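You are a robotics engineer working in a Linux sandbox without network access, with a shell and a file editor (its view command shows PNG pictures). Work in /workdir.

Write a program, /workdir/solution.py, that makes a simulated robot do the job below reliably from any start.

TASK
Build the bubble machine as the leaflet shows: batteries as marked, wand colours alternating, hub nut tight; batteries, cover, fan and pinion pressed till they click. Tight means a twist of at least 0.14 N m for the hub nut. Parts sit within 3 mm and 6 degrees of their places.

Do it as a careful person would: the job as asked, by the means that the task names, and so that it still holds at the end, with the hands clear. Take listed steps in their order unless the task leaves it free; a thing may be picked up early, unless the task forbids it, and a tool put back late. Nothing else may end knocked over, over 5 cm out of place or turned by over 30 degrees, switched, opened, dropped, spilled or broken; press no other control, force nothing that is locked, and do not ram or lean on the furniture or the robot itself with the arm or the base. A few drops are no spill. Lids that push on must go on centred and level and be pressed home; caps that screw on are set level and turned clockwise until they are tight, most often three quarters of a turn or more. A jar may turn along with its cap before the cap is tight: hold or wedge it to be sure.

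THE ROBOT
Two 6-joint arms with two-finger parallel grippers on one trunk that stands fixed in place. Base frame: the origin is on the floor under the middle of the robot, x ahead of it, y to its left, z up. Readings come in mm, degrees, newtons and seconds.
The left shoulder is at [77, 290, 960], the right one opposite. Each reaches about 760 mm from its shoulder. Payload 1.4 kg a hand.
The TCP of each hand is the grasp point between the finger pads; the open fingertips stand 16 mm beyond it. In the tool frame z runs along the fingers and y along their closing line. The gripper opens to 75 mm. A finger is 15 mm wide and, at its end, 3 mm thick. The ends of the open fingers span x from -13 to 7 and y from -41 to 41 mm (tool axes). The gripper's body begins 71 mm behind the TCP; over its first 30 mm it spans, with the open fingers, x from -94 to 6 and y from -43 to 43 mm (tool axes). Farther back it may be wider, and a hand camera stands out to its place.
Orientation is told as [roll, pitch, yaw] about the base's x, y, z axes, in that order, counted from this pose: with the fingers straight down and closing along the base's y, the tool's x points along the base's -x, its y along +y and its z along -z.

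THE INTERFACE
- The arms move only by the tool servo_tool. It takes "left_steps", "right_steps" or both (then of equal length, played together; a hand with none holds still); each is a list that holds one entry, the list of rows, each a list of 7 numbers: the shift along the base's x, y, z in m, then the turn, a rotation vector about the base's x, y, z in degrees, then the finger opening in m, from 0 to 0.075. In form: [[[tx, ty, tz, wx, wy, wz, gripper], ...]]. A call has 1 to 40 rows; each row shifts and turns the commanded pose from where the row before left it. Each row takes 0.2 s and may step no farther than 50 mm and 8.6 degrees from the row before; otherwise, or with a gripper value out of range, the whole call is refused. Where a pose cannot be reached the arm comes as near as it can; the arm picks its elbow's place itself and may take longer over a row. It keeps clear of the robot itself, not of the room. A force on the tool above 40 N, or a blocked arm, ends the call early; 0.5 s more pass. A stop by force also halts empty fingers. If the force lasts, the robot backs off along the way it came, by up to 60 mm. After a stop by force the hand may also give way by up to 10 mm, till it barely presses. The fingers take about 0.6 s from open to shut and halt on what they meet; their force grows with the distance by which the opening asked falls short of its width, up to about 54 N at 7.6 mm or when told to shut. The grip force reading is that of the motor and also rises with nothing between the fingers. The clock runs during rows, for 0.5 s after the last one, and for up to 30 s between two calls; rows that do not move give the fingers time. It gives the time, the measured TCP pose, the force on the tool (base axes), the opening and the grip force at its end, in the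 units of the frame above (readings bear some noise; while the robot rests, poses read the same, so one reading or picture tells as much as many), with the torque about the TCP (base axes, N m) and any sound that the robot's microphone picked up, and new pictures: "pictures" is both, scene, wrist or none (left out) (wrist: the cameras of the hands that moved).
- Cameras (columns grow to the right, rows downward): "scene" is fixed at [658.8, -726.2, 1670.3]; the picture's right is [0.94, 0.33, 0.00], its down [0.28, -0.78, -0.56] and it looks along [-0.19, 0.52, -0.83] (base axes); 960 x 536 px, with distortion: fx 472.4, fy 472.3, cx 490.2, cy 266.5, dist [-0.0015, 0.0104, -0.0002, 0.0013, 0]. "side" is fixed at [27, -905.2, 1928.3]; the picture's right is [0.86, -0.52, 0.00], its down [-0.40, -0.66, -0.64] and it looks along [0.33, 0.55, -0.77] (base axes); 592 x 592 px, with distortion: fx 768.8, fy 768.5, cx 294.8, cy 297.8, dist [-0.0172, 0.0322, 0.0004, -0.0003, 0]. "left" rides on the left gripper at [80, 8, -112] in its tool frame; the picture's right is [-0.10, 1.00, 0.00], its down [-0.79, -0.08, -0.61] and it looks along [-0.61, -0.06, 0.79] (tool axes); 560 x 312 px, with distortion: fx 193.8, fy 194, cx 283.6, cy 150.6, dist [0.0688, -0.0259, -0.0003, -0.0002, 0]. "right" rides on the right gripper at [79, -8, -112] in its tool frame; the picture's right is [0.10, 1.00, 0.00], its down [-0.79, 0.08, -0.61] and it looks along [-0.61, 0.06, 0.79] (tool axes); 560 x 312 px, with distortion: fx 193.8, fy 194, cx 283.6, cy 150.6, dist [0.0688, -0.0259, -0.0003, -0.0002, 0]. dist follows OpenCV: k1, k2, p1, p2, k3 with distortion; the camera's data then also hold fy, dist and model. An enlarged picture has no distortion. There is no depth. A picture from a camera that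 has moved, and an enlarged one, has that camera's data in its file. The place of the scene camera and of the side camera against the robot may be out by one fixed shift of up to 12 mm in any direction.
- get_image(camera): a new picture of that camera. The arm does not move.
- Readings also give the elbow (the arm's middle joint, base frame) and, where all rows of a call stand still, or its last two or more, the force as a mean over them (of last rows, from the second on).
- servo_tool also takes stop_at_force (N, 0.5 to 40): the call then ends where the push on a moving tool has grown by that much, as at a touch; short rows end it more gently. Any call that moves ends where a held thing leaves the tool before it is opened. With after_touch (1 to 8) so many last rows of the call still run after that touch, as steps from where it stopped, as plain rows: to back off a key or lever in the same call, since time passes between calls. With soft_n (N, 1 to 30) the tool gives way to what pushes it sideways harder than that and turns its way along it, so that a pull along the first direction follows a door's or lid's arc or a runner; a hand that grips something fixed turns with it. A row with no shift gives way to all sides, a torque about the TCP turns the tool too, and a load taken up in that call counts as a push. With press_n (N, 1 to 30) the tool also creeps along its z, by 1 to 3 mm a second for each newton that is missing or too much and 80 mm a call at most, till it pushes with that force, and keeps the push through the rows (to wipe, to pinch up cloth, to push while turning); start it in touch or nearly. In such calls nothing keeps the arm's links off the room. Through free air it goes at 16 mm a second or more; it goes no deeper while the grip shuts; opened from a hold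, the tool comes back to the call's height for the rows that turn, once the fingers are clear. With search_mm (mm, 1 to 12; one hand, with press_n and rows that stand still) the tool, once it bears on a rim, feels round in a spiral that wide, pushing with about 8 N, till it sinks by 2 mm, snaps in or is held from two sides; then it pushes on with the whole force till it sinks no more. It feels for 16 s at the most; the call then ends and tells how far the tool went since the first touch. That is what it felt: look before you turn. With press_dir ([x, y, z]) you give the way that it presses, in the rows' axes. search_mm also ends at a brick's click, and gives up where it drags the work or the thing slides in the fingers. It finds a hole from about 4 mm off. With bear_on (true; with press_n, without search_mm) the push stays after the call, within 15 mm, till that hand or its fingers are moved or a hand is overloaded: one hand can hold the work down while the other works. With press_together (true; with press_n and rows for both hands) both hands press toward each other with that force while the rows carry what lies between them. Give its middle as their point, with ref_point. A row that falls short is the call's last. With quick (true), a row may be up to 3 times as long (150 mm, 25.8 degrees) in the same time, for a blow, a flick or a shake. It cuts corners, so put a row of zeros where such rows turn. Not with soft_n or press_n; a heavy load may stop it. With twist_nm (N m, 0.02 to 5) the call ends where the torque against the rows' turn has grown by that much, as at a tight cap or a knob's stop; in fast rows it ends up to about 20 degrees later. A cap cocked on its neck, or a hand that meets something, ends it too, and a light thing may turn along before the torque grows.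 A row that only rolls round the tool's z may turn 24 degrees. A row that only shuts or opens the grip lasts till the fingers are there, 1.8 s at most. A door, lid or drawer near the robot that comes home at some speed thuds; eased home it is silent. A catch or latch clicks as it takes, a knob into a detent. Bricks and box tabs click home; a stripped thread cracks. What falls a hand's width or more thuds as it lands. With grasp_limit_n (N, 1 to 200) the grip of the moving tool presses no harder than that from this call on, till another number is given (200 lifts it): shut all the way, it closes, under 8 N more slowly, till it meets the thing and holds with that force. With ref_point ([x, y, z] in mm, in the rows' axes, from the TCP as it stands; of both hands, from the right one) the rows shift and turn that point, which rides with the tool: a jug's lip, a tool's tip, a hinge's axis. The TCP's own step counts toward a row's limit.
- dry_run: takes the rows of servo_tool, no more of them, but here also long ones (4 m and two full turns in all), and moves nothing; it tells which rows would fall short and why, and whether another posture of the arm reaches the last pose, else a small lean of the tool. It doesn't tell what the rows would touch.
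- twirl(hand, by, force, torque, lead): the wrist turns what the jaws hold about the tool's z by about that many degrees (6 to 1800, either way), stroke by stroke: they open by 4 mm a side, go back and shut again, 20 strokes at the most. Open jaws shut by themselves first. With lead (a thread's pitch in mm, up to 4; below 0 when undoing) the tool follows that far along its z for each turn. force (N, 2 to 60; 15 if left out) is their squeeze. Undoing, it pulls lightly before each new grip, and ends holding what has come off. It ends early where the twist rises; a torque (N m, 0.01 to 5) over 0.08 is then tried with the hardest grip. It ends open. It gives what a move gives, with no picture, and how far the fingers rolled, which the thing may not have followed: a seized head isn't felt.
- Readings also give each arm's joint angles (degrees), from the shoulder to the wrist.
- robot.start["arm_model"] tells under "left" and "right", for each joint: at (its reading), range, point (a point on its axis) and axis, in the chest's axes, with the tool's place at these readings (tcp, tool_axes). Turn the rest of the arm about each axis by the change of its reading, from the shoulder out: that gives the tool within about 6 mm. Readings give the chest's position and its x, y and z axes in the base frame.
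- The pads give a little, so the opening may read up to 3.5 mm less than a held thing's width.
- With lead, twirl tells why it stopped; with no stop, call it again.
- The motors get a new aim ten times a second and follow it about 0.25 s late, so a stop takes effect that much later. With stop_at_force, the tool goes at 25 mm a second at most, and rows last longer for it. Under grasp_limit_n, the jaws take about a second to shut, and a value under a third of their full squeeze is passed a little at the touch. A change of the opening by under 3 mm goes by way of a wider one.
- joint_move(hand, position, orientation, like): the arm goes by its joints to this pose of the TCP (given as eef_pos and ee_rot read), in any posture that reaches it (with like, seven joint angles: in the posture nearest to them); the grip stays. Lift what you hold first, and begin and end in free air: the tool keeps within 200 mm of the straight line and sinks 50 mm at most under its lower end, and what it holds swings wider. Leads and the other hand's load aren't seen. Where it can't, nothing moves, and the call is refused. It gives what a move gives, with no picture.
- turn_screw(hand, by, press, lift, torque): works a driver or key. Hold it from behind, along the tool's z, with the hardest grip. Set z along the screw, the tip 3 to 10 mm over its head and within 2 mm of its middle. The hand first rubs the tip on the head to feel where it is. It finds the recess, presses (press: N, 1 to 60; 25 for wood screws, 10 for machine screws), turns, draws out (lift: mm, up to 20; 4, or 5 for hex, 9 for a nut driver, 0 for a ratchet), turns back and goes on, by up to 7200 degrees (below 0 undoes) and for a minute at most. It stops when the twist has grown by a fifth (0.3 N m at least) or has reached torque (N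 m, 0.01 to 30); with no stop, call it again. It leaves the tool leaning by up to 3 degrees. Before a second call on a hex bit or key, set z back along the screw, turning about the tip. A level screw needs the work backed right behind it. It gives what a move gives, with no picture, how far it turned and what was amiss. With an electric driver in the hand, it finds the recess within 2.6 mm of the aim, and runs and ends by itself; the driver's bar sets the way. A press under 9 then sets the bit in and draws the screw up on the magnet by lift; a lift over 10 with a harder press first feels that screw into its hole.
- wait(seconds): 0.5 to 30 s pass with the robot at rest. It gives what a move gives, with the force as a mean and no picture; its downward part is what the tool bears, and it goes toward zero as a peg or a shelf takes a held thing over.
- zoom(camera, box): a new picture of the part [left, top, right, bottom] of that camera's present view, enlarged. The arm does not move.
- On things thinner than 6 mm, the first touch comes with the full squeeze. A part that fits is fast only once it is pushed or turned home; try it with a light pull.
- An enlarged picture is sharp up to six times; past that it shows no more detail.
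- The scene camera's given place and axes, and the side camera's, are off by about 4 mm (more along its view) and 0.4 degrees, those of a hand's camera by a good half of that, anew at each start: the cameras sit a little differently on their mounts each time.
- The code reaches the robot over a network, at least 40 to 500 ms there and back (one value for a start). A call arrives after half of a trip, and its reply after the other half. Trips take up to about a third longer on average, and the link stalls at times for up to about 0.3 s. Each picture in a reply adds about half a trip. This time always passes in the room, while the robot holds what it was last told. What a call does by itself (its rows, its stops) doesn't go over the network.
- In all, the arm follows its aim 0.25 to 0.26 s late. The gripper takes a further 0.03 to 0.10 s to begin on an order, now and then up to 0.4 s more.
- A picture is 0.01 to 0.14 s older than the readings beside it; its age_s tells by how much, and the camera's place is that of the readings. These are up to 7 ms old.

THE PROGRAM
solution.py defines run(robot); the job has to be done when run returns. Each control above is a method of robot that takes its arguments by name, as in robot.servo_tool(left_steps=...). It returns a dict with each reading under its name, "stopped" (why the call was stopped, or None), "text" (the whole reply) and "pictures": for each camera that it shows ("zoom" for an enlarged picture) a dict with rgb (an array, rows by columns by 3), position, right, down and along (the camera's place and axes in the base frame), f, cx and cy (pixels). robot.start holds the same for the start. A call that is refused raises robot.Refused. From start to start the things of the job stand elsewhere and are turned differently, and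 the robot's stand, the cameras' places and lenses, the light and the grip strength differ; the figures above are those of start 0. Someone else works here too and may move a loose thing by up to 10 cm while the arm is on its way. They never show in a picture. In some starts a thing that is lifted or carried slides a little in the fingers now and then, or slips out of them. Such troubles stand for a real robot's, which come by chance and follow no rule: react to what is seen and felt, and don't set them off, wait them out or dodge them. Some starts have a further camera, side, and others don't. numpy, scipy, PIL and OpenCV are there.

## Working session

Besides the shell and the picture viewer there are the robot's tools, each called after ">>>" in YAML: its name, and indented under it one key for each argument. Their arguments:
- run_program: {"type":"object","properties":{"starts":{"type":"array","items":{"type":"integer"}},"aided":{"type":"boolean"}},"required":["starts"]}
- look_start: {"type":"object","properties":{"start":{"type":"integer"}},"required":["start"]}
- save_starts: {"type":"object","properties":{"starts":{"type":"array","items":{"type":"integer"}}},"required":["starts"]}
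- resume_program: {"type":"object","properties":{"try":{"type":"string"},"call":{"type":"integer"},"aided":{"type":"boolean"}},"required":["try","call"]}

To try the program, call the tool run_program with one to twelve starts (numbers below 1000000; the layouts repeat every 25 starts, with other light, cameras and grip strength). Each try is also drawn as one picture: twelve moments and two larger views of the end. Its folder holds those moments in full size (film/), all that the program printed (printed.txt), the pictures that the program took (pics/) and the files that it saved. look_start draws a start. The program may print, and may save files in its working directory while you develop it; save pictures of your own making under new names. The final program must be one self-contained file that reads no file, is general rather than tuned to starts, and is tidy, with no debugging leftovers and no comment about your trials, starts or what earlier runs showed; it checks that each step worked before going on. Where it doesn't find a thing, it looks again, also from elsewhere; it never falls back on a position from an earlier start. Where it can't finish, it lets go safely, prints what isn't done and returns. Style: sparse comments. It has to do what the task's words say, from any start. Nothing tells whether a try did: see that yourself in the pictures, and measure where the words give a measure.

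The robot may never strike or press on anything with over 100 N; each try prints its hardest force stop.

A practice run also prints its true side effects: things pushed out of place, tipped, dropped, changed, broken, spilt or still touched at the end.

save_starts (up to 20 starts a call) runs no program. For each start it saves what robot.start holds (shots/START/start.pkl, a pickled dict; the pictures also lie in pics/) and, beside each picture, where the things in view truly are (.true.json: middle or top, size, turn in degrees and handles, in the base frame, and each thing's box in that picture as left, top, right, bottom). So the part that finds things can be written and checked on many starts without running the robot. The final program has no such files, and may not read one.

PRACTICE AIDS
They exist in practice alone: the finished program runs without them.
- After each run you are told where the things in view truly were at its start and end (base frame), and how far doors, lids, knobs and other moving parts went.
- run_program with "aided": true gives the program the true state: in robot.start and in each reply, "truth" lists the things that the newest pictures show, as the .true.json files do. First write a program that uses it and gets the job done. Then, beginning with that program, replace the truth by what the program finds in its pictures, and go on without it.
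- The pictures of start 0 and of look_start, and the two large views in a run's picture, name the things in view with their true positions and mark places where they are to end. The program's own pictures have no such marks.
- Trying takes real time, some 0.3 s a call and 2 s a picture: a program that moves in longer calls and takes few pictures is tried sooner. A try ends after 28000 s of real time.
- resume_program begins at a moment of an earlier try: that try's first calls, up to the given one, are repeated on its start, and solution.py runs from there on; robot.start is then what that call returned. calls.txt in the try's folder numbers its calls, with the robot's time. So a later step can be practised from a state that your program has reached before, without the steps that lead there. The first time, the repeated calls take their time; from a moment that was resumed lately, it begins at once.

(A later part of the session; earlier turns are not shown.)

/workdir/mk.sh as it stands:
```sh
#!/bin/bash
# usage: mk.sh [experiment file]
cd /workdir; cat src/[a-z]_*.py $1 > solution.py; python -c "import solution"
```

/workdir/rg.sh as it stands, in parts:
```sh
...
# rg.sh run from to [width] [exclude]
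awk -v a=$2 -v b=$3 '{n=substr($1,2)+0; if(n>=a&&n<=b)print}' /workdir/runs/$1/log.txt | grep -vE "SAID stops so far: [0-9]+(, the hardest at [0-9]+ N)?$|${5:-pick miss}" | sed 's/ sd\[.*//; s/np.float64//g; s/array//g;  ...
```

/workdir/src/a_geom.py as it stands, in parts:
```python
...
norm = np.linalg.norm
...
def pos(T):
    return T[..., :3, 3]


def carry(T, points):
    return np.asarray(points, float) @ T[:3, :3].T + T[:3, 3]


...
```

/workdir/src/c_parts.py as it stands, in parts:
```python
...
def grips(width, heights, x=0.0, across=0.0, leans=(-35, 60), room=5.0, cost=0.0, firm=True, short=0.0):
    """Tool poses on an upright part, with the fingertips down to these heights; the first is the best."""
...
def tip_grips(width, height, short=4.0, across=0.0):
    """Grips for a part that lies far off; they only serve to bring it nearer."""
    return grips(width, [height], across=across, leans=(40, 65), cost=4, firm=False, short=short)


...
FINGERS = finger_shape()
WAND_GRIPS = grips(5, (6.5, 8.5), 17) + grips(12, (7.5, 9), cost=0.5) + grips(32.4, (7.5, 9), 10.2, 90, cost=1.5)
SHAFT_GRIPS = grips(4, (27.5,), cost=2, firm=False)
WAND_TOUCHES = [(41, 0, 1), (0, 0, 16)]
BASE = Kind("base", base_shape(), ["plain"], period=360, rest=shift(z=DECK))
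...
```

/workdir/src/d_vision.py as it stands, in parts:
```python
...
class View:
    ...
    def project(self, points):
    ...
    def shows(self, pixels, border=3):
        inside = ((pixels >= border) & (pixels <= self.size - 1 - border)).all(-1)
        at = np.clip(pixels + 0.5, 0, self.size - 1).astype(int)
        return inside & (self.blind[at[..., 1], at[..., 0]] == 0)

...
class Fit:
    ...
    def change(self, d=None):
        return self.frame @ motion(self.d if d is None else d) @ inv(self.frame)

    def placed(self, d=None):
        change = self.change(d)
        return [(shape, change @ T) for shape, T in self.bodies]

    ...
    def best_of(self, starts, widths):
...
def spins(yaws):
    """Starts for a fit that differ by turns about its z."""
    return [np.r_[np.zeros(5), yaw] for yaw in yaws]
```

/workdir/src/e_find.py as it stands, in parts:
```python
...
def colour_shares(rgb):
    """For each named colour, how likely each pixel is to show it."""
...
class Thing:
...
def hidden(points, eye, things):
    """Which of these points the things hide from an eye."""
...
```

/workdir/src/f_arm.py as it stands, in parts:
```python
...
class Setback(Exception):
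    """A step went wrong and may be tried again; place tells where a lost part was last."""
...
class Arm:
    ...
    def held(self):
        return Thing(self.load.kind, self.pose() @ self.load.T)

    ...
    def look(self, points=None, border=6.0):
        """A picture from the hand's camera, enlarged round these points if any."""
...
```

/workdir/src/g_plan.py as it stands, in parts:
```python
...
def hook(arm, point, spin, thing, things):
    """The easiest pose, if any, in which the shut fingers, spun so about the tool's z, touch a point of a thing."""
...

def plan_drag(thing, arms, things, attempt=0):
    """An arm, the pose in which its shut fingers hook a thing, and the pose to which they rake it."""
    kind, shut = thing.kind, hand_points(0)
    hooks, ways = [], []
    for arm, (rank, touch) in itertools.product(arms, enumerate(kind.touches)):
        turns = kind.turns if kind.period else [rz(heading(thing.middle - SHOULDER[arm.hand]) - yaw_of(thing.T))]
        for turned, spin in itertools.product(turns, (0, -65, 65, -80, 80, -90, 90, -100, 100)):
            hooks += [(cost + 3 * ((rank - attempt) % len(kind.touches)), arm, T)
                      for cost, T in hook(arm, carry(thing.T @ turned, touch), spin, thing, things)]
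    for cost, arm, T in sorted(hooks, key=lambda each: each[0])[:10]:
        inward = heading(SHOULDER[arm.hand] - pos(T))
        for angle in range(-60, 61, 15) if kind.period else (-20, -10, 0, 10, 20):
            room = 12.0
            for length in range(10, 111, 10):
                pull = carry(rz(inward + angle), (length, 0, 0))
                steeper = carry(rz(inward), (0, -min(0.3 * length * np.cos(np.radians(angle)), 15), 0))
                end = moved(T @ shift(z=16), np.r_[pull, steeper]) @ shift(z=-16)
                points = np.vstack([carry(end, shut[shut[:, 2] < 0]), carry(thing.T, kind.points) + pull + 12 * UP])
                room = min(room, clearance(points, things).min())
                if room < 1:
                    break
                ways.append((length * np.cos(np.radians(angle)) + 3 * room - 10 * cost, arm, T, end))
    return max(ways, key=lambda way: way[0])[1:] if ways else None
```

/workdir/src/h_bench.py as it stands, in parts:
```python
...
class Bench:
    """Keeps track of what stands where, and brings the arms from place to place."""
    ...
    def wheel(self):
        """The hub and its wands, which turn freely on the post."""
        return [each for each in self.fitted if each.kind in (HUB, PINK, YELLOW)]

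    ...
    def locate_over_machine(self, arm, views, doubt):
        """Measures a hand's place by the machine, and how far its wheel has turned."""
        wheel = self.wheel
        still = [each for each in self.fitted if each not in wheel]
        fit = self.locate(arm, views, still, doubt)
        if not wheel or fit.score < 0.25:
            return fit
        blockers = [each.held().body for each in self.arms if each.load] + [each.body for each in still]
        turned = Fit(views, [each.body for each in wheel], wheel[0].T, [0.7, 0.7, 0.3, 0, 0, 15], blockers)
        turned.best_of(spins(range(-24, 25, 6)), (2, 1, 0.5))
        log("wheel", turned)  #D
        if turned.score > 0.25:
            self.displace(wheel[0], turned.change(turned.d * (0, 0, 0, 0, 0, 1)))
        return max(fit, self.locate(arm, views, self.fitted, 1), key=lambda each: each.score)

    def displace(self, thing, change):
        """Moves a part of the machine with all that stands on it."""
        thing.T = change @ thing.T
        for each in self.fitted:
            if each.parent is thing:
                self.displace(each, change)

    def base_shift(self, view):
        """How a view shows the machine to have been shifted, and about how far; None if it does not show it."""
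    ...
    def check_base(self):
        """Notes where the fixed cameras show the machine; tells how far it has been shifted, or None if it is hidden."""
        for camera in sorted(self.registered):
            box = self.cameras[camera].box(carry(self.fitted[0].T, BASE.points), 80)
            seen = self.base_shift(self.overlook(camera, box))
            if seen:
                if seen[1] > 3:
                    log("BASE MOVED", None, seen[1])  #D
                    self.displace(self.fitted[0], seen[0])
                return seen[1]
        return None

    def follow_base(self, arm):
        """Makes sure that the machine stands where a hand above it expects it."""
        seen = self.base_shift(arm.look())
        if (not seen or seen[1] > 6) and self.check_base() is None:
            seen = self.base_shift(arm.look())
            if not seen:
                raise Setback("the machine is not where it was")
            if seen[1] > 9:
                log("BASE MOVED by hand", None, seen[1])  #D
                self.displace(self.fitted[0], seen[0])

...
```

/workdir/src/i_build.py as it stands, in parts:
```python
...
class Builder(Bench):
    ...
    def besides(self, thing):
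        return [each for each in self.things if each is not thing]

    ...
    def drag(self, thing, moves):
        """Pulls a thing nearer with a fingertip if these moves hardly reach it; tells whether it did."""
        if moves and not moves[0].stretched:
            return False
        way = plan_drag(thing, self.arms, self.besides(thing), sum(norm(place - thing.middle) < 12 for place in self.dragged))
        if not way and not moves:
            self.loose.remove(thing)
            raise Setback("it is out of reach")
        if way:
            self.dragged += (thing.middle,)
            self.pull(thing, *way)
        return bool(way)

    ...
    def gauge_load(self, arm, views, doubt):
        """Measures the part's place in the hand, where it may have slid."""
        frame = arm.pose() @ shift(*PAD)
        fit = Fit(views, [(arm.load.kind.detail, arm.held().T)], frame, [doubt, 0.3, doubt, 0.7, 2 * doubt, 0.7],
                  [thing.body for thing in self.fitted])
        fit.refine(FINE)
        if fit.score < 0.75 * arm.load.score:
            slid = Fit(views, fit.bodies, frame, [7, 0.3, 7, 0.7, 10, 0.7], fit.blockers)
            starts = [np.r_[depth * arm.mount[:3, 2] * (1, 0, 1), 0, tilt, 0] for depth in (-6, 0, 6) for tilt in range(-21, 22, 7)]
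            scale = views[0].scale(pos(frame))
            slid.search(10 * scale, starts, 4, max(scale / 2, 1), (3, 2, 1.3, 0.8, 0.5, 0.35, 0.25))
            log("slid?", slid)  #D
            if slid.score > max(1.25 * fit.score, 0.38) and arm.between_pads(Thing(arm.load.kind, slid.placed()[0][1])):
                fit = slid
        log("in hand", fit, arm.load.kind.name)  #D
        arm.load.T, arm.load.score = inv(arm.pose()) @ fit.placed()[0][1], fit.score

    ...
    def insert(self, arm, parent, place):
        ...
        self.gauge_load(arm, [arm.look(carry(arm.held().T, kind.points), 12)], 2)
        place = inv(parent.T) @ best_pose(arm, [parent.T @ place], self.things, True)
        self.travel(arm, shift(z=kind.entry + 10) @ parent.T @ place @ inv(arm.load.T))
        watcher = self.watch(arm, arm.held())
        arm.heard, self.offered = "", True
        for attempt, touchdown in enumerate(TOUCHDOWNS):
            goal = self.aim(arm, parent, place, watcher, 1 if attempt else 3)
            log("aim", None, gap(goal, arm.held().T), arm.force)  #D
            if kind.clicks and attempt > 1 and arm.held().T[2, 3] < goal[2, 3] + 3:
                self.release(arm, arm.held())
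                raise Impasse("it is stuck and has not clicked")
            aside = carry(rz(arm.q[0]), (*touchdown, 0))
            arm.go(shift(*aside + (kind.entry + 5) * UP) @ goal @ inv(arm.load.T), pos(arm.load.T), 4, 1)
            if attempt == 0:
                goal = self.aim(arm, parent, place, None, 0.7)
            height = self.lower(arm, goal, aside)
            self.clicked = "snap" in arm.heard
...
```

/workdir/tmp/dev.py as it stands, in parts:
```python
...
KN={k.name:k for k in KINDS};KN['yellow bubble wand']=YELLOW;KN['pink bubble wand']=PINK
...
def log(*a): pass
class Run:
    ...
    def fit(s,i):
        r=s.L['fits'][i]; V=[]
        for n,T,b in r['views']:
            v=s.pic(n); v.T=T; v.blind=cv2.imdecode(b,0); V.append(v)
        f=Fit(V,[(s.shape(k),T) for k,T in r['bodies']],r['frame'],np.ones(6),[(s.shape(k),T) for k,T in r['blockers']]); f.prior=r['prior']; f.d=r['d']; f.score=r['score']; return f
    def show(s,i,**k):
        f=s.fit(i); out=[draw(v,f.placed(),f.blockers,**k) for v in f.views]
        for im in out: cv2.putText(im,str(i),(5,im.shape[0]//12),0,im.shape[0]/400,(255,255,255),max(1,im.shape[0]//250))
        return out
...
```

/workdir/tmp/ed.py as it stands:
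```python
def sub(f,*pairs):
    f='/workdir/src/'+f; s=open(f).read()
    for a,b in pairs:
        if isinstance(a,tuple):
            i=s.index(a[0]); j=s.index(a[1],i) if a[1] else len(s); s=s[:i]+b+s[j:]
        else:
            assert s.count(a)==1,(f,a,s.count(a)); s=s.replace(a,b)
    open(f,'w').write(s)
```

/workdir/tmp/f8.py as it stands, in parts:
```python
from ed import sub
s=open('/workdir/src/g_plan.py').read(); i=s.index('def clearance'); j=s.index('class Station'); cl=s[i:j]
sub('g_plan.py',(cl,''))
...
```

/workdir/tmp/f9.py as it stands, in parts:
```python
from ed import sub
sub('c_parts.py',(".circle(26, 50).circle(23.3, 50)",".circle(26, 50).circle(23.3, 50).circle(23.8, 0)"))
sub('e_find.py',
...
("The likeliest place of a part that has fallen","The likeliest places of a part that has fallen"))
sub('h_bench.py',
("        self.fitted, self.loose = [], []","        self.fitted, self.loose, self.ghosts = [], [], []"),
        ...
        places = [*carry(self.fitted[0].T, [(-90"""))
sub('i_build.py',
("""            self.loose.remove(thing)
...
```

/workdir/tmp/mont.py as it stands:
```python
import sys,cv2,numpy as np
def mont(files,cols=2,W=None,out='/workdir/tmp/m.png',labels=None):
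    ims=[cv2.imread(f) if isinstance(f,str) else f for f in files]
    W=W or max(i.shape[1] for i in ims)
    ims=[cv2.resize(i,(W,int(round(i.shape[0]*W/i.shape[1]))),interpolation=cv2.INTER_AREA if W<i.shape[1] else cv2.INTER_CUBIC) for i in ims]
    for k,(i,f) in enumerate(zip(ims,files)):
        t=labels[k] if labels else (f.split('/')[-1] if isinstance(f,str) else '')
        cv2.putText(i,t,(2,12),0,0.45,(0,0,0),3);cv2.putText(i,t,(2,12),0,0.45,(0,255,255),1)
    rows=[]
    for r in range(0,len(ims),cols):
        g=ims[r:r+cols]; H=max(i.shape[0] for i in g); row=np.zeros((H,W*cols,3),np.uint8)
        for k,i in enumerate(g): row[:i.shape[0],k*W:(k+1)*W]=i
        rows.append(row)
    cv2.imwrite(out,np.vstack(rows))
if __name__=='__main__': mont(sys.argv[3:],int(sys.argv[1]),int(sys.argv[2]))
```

View /workdir/tmp/m.png

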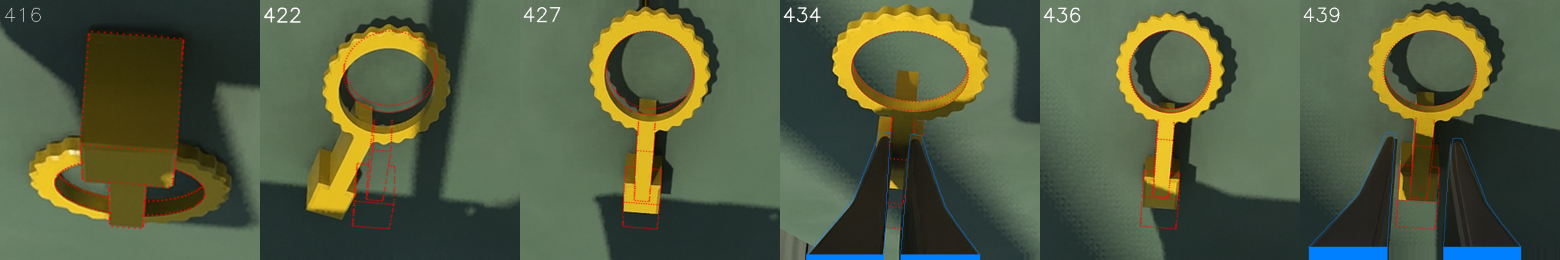

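```bash
cd /workdir; for r in runs/02[1234]_*; do grep -E "DRAG|pulled|PLAN|FETCH|SETBACK" $r/log.txt | sed 's/np.float64//g; s/array//g; s/  */ /g; s/\[ /[/g; s/^\[\([0-9]*\) [0-9]*s\]/\1/; s/\.[0-9]*//g' | awk -v r=${r##*/} '/DRAG/{print r, substr(prev,1,62); print "   ",$0; getline; printf "    %s", substr($0,1,30); getline; print " ->", substr($0,1,62)} {prev=$0}'; done | grep -A2 -E "^0.*wand" | grep -v "^--" | cut -c1-120
```

```text
021_start13 61 FETCH yellow wand 24
    61 DRAG yellow wand [10 64 69 -2 -1 0] [-108 -18 0 ] [37 -1 5]
    68 pulled [-106 -19 -1 0 -0 -0 -> 76 FETCH yellow wand 7
021_start7 857 PLAN yellow wand []
    857 DRAG yellow wand [8 59 74 9 -2 -2] [-109 -13 0 ] [37 2 4]
    864 pulled [-102 -13 0 -0 -1 0 -> 869 PLAN yellow wand [('right', 5, (6), ([8, 59, 67, 38, 4, 12
021_start9 1059 PLAN wand hub []
    1059 DRAG wand hub [-4 76 46 1 3 5 ] [-91 61 0 ] [1 -2 14 ]
    1067 pulled [-92 56 -2 -0 -0 - -> 1072 PLAN wand hub [('right', 29, (9), ([-3, 67, 55, 26, 17, 2
021_start9 1345 PLAN yellow wand [('right', 12, (32), ([-14, 88, 22, 18, 
    1345 DRAG yellow wand [-9 75 61 -22 0 67] [-107 23 0 ] [2 4 20]
    1353 pulled [-107 23 -1 0 -0 0 -> 1358 PLAN yellow wand [('right', 5, (18), ([-15, 68, 51, 26, 4
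024_start27 54 FETCH yellow wand []
    54 DRAG yellow wand [-21 76 55 -7 -3 79] [-59 89 3 6 13 0 ] [37 -2 3 ]
    63 pulled [0 -4 -5 -0 -0 -0] [ -> 68 FETCH yellow wand 10
024_start34 491 PLAN wand hub []
    491 DRAG wand hub [-9 74 62 -17 6 -58] [-107 9 3 1 14 0 ] [2 -3 14]
    500 pulled [0 -3 -6 -0 0 -0] [ -> 509 PLAN wand hub [('right', 29, (8), ([-7, 70, 47, 37, 16, 27
024_start34 697 PLAN yellow wand [('right', 12, (34), ([-14, 83, 33, 9, 4,
    697 DRAG yellow wand [-18 75 60 -18 6 -58] [-104 25 3 3 14 -0 ] [1 -4 20]
    706 pulled [-8 -0 -17 -0 2 -0] -> 715 PLAN yellow wand [('right', 5, (8), ([-17, 66, 54, 33, 16,
024_start38 48 FETCH yellow wand 23
    48 DRAG yellow wand [10 64 71 -6 -0 1] [-96 -47 2 -2 14 0 ] [37 -1 5]
    55 pulled [2 2 -2 1 -0 0] [3 0 -> 60 FETCH yellow wand 7
024_start38 517 PLAN wand hub [('right', 29, (24), ([-0, 80, 37, 12, -0, 2
    517 DRAG wand hub [-0 75 48 0 -1 1 ] [-107 0 3 0 15 0 ] [2 -1 14 ]
    525 pulled [0 0 -5 0 -0 0] [2  -> 535 PLAN wand hub [('right', 29, (8), ([-0, 66, 55, 31, -1, 2]
024_start42 688 PLAN yellow wand [('right', 32, (36), ([-4, 84, 31, 9, 16,
    688 DRAG yellow wand [-2 75 55 -5 1 -78 ] [-106 0 2 0 15 -0 ] [36 -0 3]
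    696 pulled [2 -2 1 -1 -1 -0] [ -> 701 PLAN yellow wand [('right', 32, (17), ([-1, 67, 51, 28, 0,
024_start42 741 PLAN yellow wand []
    741 DRAG yellow wand [-12 66 65 -7 -1 -1] [-103 26 2 3 14 -0 ] [38 2 5]
    750 pulled [5 -0 -3 0 -1 0] [2 -> 755 PLAN yellow wand [('right', 5, (8), ([-14, 65, 56, 28, 11,
```

```bash
cd /workdir/tmp && python - <<'E'
from ed import sub
sub('c_parts.py',
("""WAND_GRIPS = grips(5, (6.5, 8.5), 17) + grips(12, (7.5, 9), cost=0.5) + grips(32.4, (7.5, 9), 10.2, 90, cost=1.5)
""","""WAND_GRIPS = (grips(5, (6.5, 8.5), 17) + grips(12, (7.5, 9), cost=0.5) + grips(32.4, (7.5, 9), 10.2, 90, cost=1.5)
              + tip_grips(12, 8, 3))
"""),
("WAND_TOUCHES = [(41, 0, 1), (0, 0, 16)]","WAND_TOUCHES = [(41, 0, 1), (4, 0, 16)]"))
sub('g_plan.py',
("def plan_drag(thing, arms, things, attempt=0):","def plan_drag(thing, touches, arms, things):"),
("enumerate(kind.touches)):","enumerate(touches)):"),
("""            hooks += [(cost + 3 * ((rank - attempt) % len(kind.touches)), arm, T)
                      for cost, T in hook(arm, carry(thing.T @ turned, touch), spin, thing, things)]
""","""            hooks += [(cost + 3 * rank, arm, T) for cost, T in hook(arm, carry(thing.T @ turned, touch), spin, thing, things)]
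"""))
sub('i_build.py',
("""        if moves and not moves[0].stretched:
            return False
        way = plan_drag(thing, self.arms, self.besides(thing), sum(norm(place - thing.middle) < 12 for place in self.dragged))
""","""        tries = sum(norm(place - thing.middle) < 12 for place in self.dragged)
        if moves and (tries > 1 or not moves[0].stretched):
            return False
        touches = thing.kind.touches[:1] if moves else np.roll(thing.kind.touches, -tries, 0)
        way = plan_drag(thing, touches, self.arms, self.besides(thing))
"""),
("""            if kind.clicks and attempt > 1 and""","""            if norm((carry(goal, kind.middle) - arm.held().middle)[:2]) > 20:
                raise Setback("its seat has moved")
            if kind.clicks and attempt > 1 and"""))
sub('h_bench.py',
("""        turned.best_of(spins(range(-24, 25, 6)), (2, 1, 0.5))
        log("wheel", turned)  #D
        if turned.score > 0.25:
            self.displace(wheel[0], turned.change(turned.d * (0, 0, 0, 0, 0, 1)))
""","""        turned.best_of(spins(range(-30, 31, 6)), (2, 1, 0.5))
        log("wheel", turned)  #D
        if turned.score > 0.25:
            changes = [turned.change(np.r_[0, 0, 0, 0, 0, turned.d[5] + yaw]) for yaw in range(0, 360, 60)]
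            faults = self.miscoloured(views[0], changes) + 0.45 * (np.arange(6) > 0)
            log("NOTE wheel slots" if faults.argmin() else "slots", None, faults)  #D
            self.displace(wheel[0], changes[faults.argmin()])
"""),
("""    def displace(self, thing, change):
""","""    def miscoloured(self, view, changes):
        \"\"\"For each of these turns of the wheel, about how many wands do not show their colour where they should.\"\"\"
        shares, faults = colour_shares(view.rgb), np.zeros(len(changes))
        for wand, x in itertools.product(self.wheel[1:], (-3, 3, 18)):
            points = np.array([carry(change @ wand.T, (x, 0, 15)) for change in changes])
            pixels = view.project(points)
            seen = view.shows(pixels) & ~hidden(points, pos(view.T), [arm.held() for arm in self.arms if arm.load])
            columns, rows = np.clip(pixels + 0.5, 0, view.size - 1).astype(int).T
            faults += np.where(seen, 1 - shares[wand.kind.colours[0]][rows, columns], 0.3) / 3
        return faults

    def displace(self, thing, change):
"""),
("""        seen = self.base_shift(arm.look())
        if (not seen or seen[1] > 6) and self.check_base() is None:
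            seen = self.base_shift(arm.look())
""","""        seen = self.base_shift(arm.look())
        if (not seen or seen[1] > 6) and self.check_base() is None:
            seen = self.base_shift(arm.look())
"""),
("""                self.displace(self.fitted[0], seen[0])

    def calibrate""","""                self.displace(self.fitted[0], seen[0])
        if self.wheel:
            self.locate_over_machine(arm, [arm.look()], 4)

    def calibrate"""))
E
cat > q5.py <<'E'
from dev import *
import types
class A: pass
for d in sorted(glob.glob('/workdir/runs/02[34]_*')):
    R=Run(os.path.basename(d)); out=[]; marg=[]
    for i,r in enumerate(R.L['fits']):
        if r['tag']=='wheel' and len(r['bodies'])>1 and r['score']>0.25 and r['n']<900:
            f=R.fit(i); b=Bench.__new__(Bench)
            b.fitted=[Thing(KN[k[0]],T) for k,T in r['bodies']]
            b.arms=[]
            k,T=r['blockers'][0]
            if k[0]!='base':
                a=A(); a.load=True; a.held=lambda k=k,T=T:Thing(KN[k[0]],T); b.arms=[a]
            fl=b.miscoloured(f.views[0],[f.change(np.r_[0,0,0,0,0,f.d[5]+y]) for y in range(0,360,60)])+.45*(np.arange(6)>0)
            if fl.argmin(): out.append((i,len(b.fitted)-1,fl.round(1)))
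            else: marg.append((round(fl[1:].min()-fl[0],2),i,len(b.fitted)-1))
    if marg: print(os.path.basename(d),len(marg),[tuple(float(x) for x in m) for m in sorted(marg)[:2]],len(out),out[:3])
E
python q5.py
```

```text
023_start14 24 [(0.36, 336.0, 1.0), (0.43, 461.0, 5.0)] 0 []
023_start15 24 [(0.33, 433.0, 3.0), (0.45, 348.0, 1.0)] 0 []
023_start29 27 [(0.19, 501.0, 5.0), (0.39, 495.0, 5.0)] 0 []
023_start32 19 [(0.4, 344.0, 1.0), (0.4, 420.0, 3.0)] 5 [(496, 5, array([5. , 1.3, 5.4, 1.3, 5.4, 1.2])), (517, 6, array([5.1, 1. , 5.5, 1. , 5.5, 1. ])), (522, 6, array([4.6, 1.5, 5. , 1.5, 5. , 1.5]))]
023_start41 24 [(0.17, 548.0, 5.0), (0.2, 540.0, 5.0)] 0 []
023_start44 24 [(0.12, 497.0, 5.0), (0.32, 491.0, 5.0)] 0 []
024_start26 24 [(0.17, 479.0, 5.0), (0.32, 473.0, 5.0)] 0 []
024_start27 15 [(0.28, 360.0, 1.0), (0.38, 446.0, 3.0)] 11 [(479, 4, array([0.5, 4. , 1. , 4. , 0.5, 4.4])), (495, 5, array([1.2, 4.7, 1.8, 4.7, 1. , 4.7])), (502, 5, array([1.2, 4.7, 1.9, 4.7, 1. , 4.7]))]
024_start28 24 [(0.16, 484.0, 5.0), (0.18, 478.0, 5.0)] 0 []
024_start33 26 [(0.32, 344.0, 1.0), (0.34, 500.0, 5.0)] 0 []
024_start34 12 [(0.35, 411.0, 3.0), (0.6, 342.0, 1.0)] 0 []
024_start35 24 [(0.15, 480.0, 5.0), (0.29, 410.0, 3.0)] 0 []
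024_start38 26 [(0.24, 495.0, 5.0), (0.25, 487.0, 5.0)] 0 []
024_start42 27 [(0.16, 503.0, 5.0), (0.21, 496.0, 5.0)] 0 []
```

```bash
cd /workdir/tmp && python - <<'E'
from ed import sub
sub('h_bench.py',("+ 0.45 * (np.arange(6) > 0)","+ 0.4 * (np.arange(6) > 0)"),("[rows, columns], 0.3) / 3","[rows, columns], 0.2) / 3"))
E
sed -i 's/+.45\*/+.4*/' q5.py; python q5.py | cut -c1-200; cat p1.py; python p1.py 9 | cut -c1-600; cd ..; ./mk.sh
```

```text
023_start14 24 [(0.24, 336.0, 1.0), (0.38, 461.0, 5.0)] 0 []
023_start15 24 [(0.31, 433.0, 3.0), (0.4, 348.0, 1.0)] 0 []
023_start29 27 [(0.24, 501.0, 5.0), (0.36, 356.0, 1.0)] 0 []
023_start32 19 [(0.28, 344.0, 1.0), (0.35, 420.0, 3.0)] 5 [(496, 5, array([5. , 1.3, 5.4, 1.3, 5.4, 1.1])), (517, 6, array([4.9, 0.8, 5.3, 0.8, 5.3, 0.8])), (522, 6, array([4.4, 1.2, 4.8, 1.2, 4.8, 1.
023_start41 24 [(0.19, 367.0, 1.0), (0.22, 548.0, 5.0)] 0 []
023_start44 24 [(0.07, 497.0, 5.0), (0.2, 491.0, 5.0)] 0 []
024_start26 24 [(0.12, 479.0, 5.0), (0.21, 473.0, 5.0)] 0 []
024_start27 15 [(0.13, 360.0, 1.0), (0.29, 349.0, 1.0)] 11 [(479, 4, array([0.5, 3.9, 0.9, 3.9, 0.4, 4.4])), (495, 5, array([1.2, 4.6, 1.7, 4.6, 0.8, 4.6])), (502, 5, array([1.2, 4.6, 1.7, 4.6, 0.8, 4
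024_start28 24 [(0.2, 404.0, 3.0), (0.21, 484.0, 5.0)] 0 []
024_start33 26 [(0.2, 344.0, 1.0), (0.29, 500.0, 5.0)] 0 []
024_start34 12 [(0.3, 411.0, 3.0), (0.49, 342.0, 1.0)] 0 []
024_start35 24 [(0.2, 480.0, 5.0), (0.21, 342.0, 1.0)] 0 []
024_start38 26 [(0.24, 356.0, 1.0), (0.26, 495.0, 5.0)] 0 []
024_start42 27 [(0.2, 340.0, 1.0), (0.21, 503.0, 5.0)] 0 []
from dev import *
lay=pickle.load(open('/workdir/tmp/lay.pkl','rb'))
class R: pass
def setup(n):
    r=R(); r.start=pickle.load(open(f'/workdir/shots/{n}/start.pkl','rb'))
    b=Builder(r); B,items=lay[n]; B=shift(z=1)@B
    b.fitted=[Thing(BASE,B)]; b.loose=[Thing(KN[k],T) for k,T in items]
    b.area=cv2.convexHull(np.float32([t.middle[:2] for t in b.loose]))[:,0]
    return b
if __name__=='__main__':
  for n in map(int,sys.argv[1:]):
    b=setup(n); out=[]; t0=time.time()
    def drag(t,m):
        if m and not m[0].stretched: return False
        w=plan_drag(t,b.arms,b.besides(t))
        if w: a,T,p=w; p=gap(T@shift(z=16),p@shift(z=16))[:3]; t.T=shift(*p)@t.T; out.append(f'drag {t.kind.name} J3={a.solve(T)[2]:.0f} q6={a.solve(T)[5]:.0f} {p[:2].round()}'); return True
        out.append(f'NODRAG {t.kind.name} {t.middle[:2].round()}')
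    for t in b.hemmed_in():
        for k in range(4):
            m=plan_fetch(t,b.arms,b.besides(t),b.area)
            if drag(t,m): continue
            if m: t.T=m[0].station.T; out.append(f'fetch {t.kind.name} w{m[0].grip.width} {m[0].cost:.0f}')
            break
    for kind,par,seat in STEPS:
        seat=next(t.T for t in b.fitted if t.kind is par)@seat
        for k in range(4):
            m,t=b.choose(b.loose,kind,seat,b.fitted)
            if not t or not drag(t,m): break
        if t: b.loose.remove(t)
        if t and not m: out.append('NONE '+kind.name)
        if m and (len(m)>1 or m[-1].cost>17): out.append(f"{kind.name}:{''.join(x.arm.hand[0] for x in m)}{m[-1].cost:.0f}")
        b.fitted.append(Thing(kind,seat))
    print(n,f'{time.time()-t0:.0f}s',' '.join('; '.join(out).split()).replace(' wand',''))Traceback (most recent call last):
  File "/workdir/tmp/p1.py", line 28, in <module>
    if not t or not drag(t,m): break
                    ~~~~^^^^^
  File "/workdir/tmp/p1.py", line 15, in drag
    w=plan_drag(t,b.arms,b.besides(t))
TypeError: plan_drag() missing 1 required positional argument: 'things'
```

```bash
cd /workdir/tmp && sed -i 's/plan_drag(t,b.arms/plan_drag(t,t.kind.touches[:1] if m else t.kind.touches,b.arms/' p1.py; python p1.py 9 | cut -c1-600; cat > q4.py <<'E'
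from dev import *
ims=[]
for n,i in (('024_start27',360),('023_start41',367),('024_start33',344),('024_start28',404)):
    R=Run(n); f=R.fit(i); ims+=R.show(i,k=2,crop=1.1)[:1]
    v=f.views[0]; sh=colour_shares(v.rgb)
    for s,T in f.placed()[1:]:
        px=(v.project(carry(T,[(x,0,15) for x in (-3,3,18)]))+.5).astype(int)
        print(n,[(v.rgb[r,c].tolist(),max(sh,key=lambda k:sh[k][r,c]),round(float(max(s[r,c] for s in sh.values())),2)) for c,r in px if v.shows(np.array([c,r]))])
mont(ims,4,350)
E
python q4.py
```

```text
9 13s drag hub J3=52 q6=-0 [-110. 7.]; yellow:rl35
024_start27 [([91, 84, 43], 'yellow', 0.85), ([83, 78, 39], 'yellow', 0.96), ([94, 91, 71], 'copper', 0.56)]
023_start41 [([76, 70, 30], 'yellow', 0.99), ([86, 78, 41], 'yellow', 0.73)]
024_start33 [([76, 70, 28], 'yellow', 1.0), ([167, 146, 63], 'yellow', 0.97)]
024_start28 [([108, 99, 41], 'yellow', 1.0)]
024_start28 [([92, 52, 73], 'pink', 0.99), ([97, 51, 75], 'pink', 1.0), ([114, 63, 90], 'pink', 1.0)]
024_start28 [([51, 58, 66], 'plain', 0.94), ([80, 79, 70], 'plain', 0.88), ([91, 55, 67], 'pink', 0.94)]
```

View /workdir/tmp/m.png

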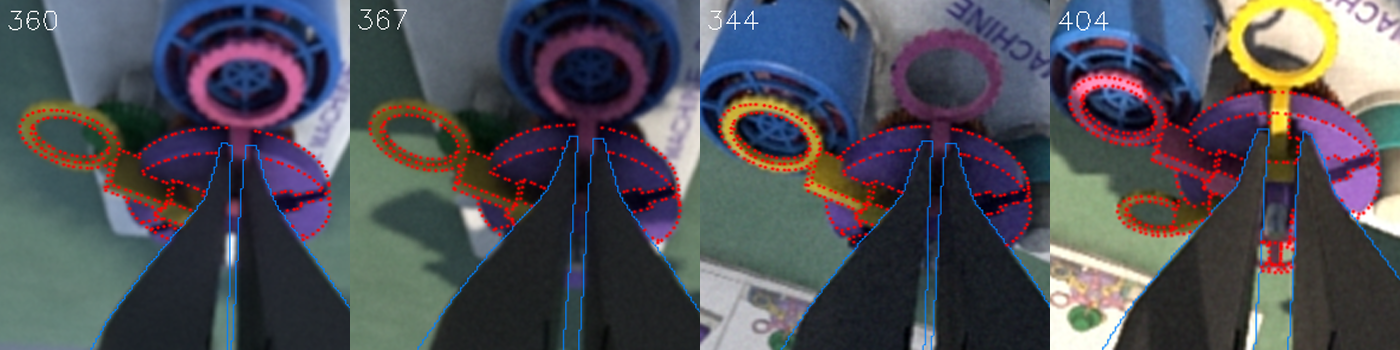

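```bash
cd /workdir/tmp && python - <<'E'
from ed import sub
sub('h_bench.py',
("""            faults += np.where(seen, 1 - shares[wand.kind.colours[0]][rows, columns], 0.2) / 3
""","""            wrong = sum(shares[name][rows, columns] for name in {"purple", "navy", "pink", "yellow"} - {*wand.kind.colours})
            faults += np.where(seen, wrong, 0.2) / 3
"""),
("about how many wands do not show their colour where they should","about how many wands would lie where a view shows another part"),
("+ 0.4 * (np.arange(6) > 0)","+ 0.35 * (np.arange(6) > 0)"))
E
sed -i 's/+.4\*/+.35*/; s/out\[:3\]/[(o[0],o[2][0],o[2].min()) for o in out]/' q5.py; python q5.py | sed 's/np.float64//g' | cut -c1-300
```

```text
023_start14 24 [(0.33, 461.0, 5.0), (0.34, 467.0, 5.0)] 0 []
023_start15 24 [(0.23, 354.0, 1.0), (0.23, 359.0, 1.0)] 0 []
023_start29 27 [(0.19, 501.0, 5.0), (0.35, 515.0, 6.0)] 0 []
023_start32 19 [(0.42, 344.0, 1.0), (0.48, 490.0, 5.0)] 5 [(496, (4.3), (0.4)), (517, (4.9), (0.7)), (522, (4.0), (0.8)), (526, (3.5), (0.9)), (531, (3.0), (0.4))]
023_start41 24 [(0.16, 548.0, 5.0), (0.19, 540.0, 5.0)] 0 []
023_start44 24 [(0.23, 350.0, 1.0), (0.35, 497.0, 5.0)] 0 []
024_start26 24 [(0.33, 479.0, 5.0), (0.35, 338.0, 1.0)] 0 []
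024_start27 16 [(0.23, 479.0, 4.0), (0.43, 437.0, 3.0)] 10 [(495, (1.0), (0.7)), (502, (0.9), (0.7)), (507, (0.9), (0.7)), (515, (1.0), (0.7)), (522, (0.9), (0.6)), (530, (1.0), (0.6)), (537, (0.9), (0.6)), (544, (0.8), (0.6)), (552, (0.8), (0.6)), (559, (0.9), (0.6))]
024_start28 24 [(0.15, 484.0, 5.0), (0.16, 478.0, 5.0)] 0 []
024_start33 26 [(0.23, 344.0, 1.0), (0.24, 500.0, 5.0)] 0 []
024_start34 12 [(0.42, 342.0, 1.0), (0.42, 348.0, 1.0)] 0 []
024_start35 24 [(0.15, 480.0, 5.0), (0.19, 473.0, 5.0)] 0 []
024_start38 26 [(0.21, 495.0, 5.0), (0.25, 487.0, 5.0)] 0 []
024_start42 27 [(0.16, 503.0, 5.0), (0.21, 496.0, 5.0)] 0 []
```

```bash
cd /workdir && ./mk.sh
```

```text
(no output)
```

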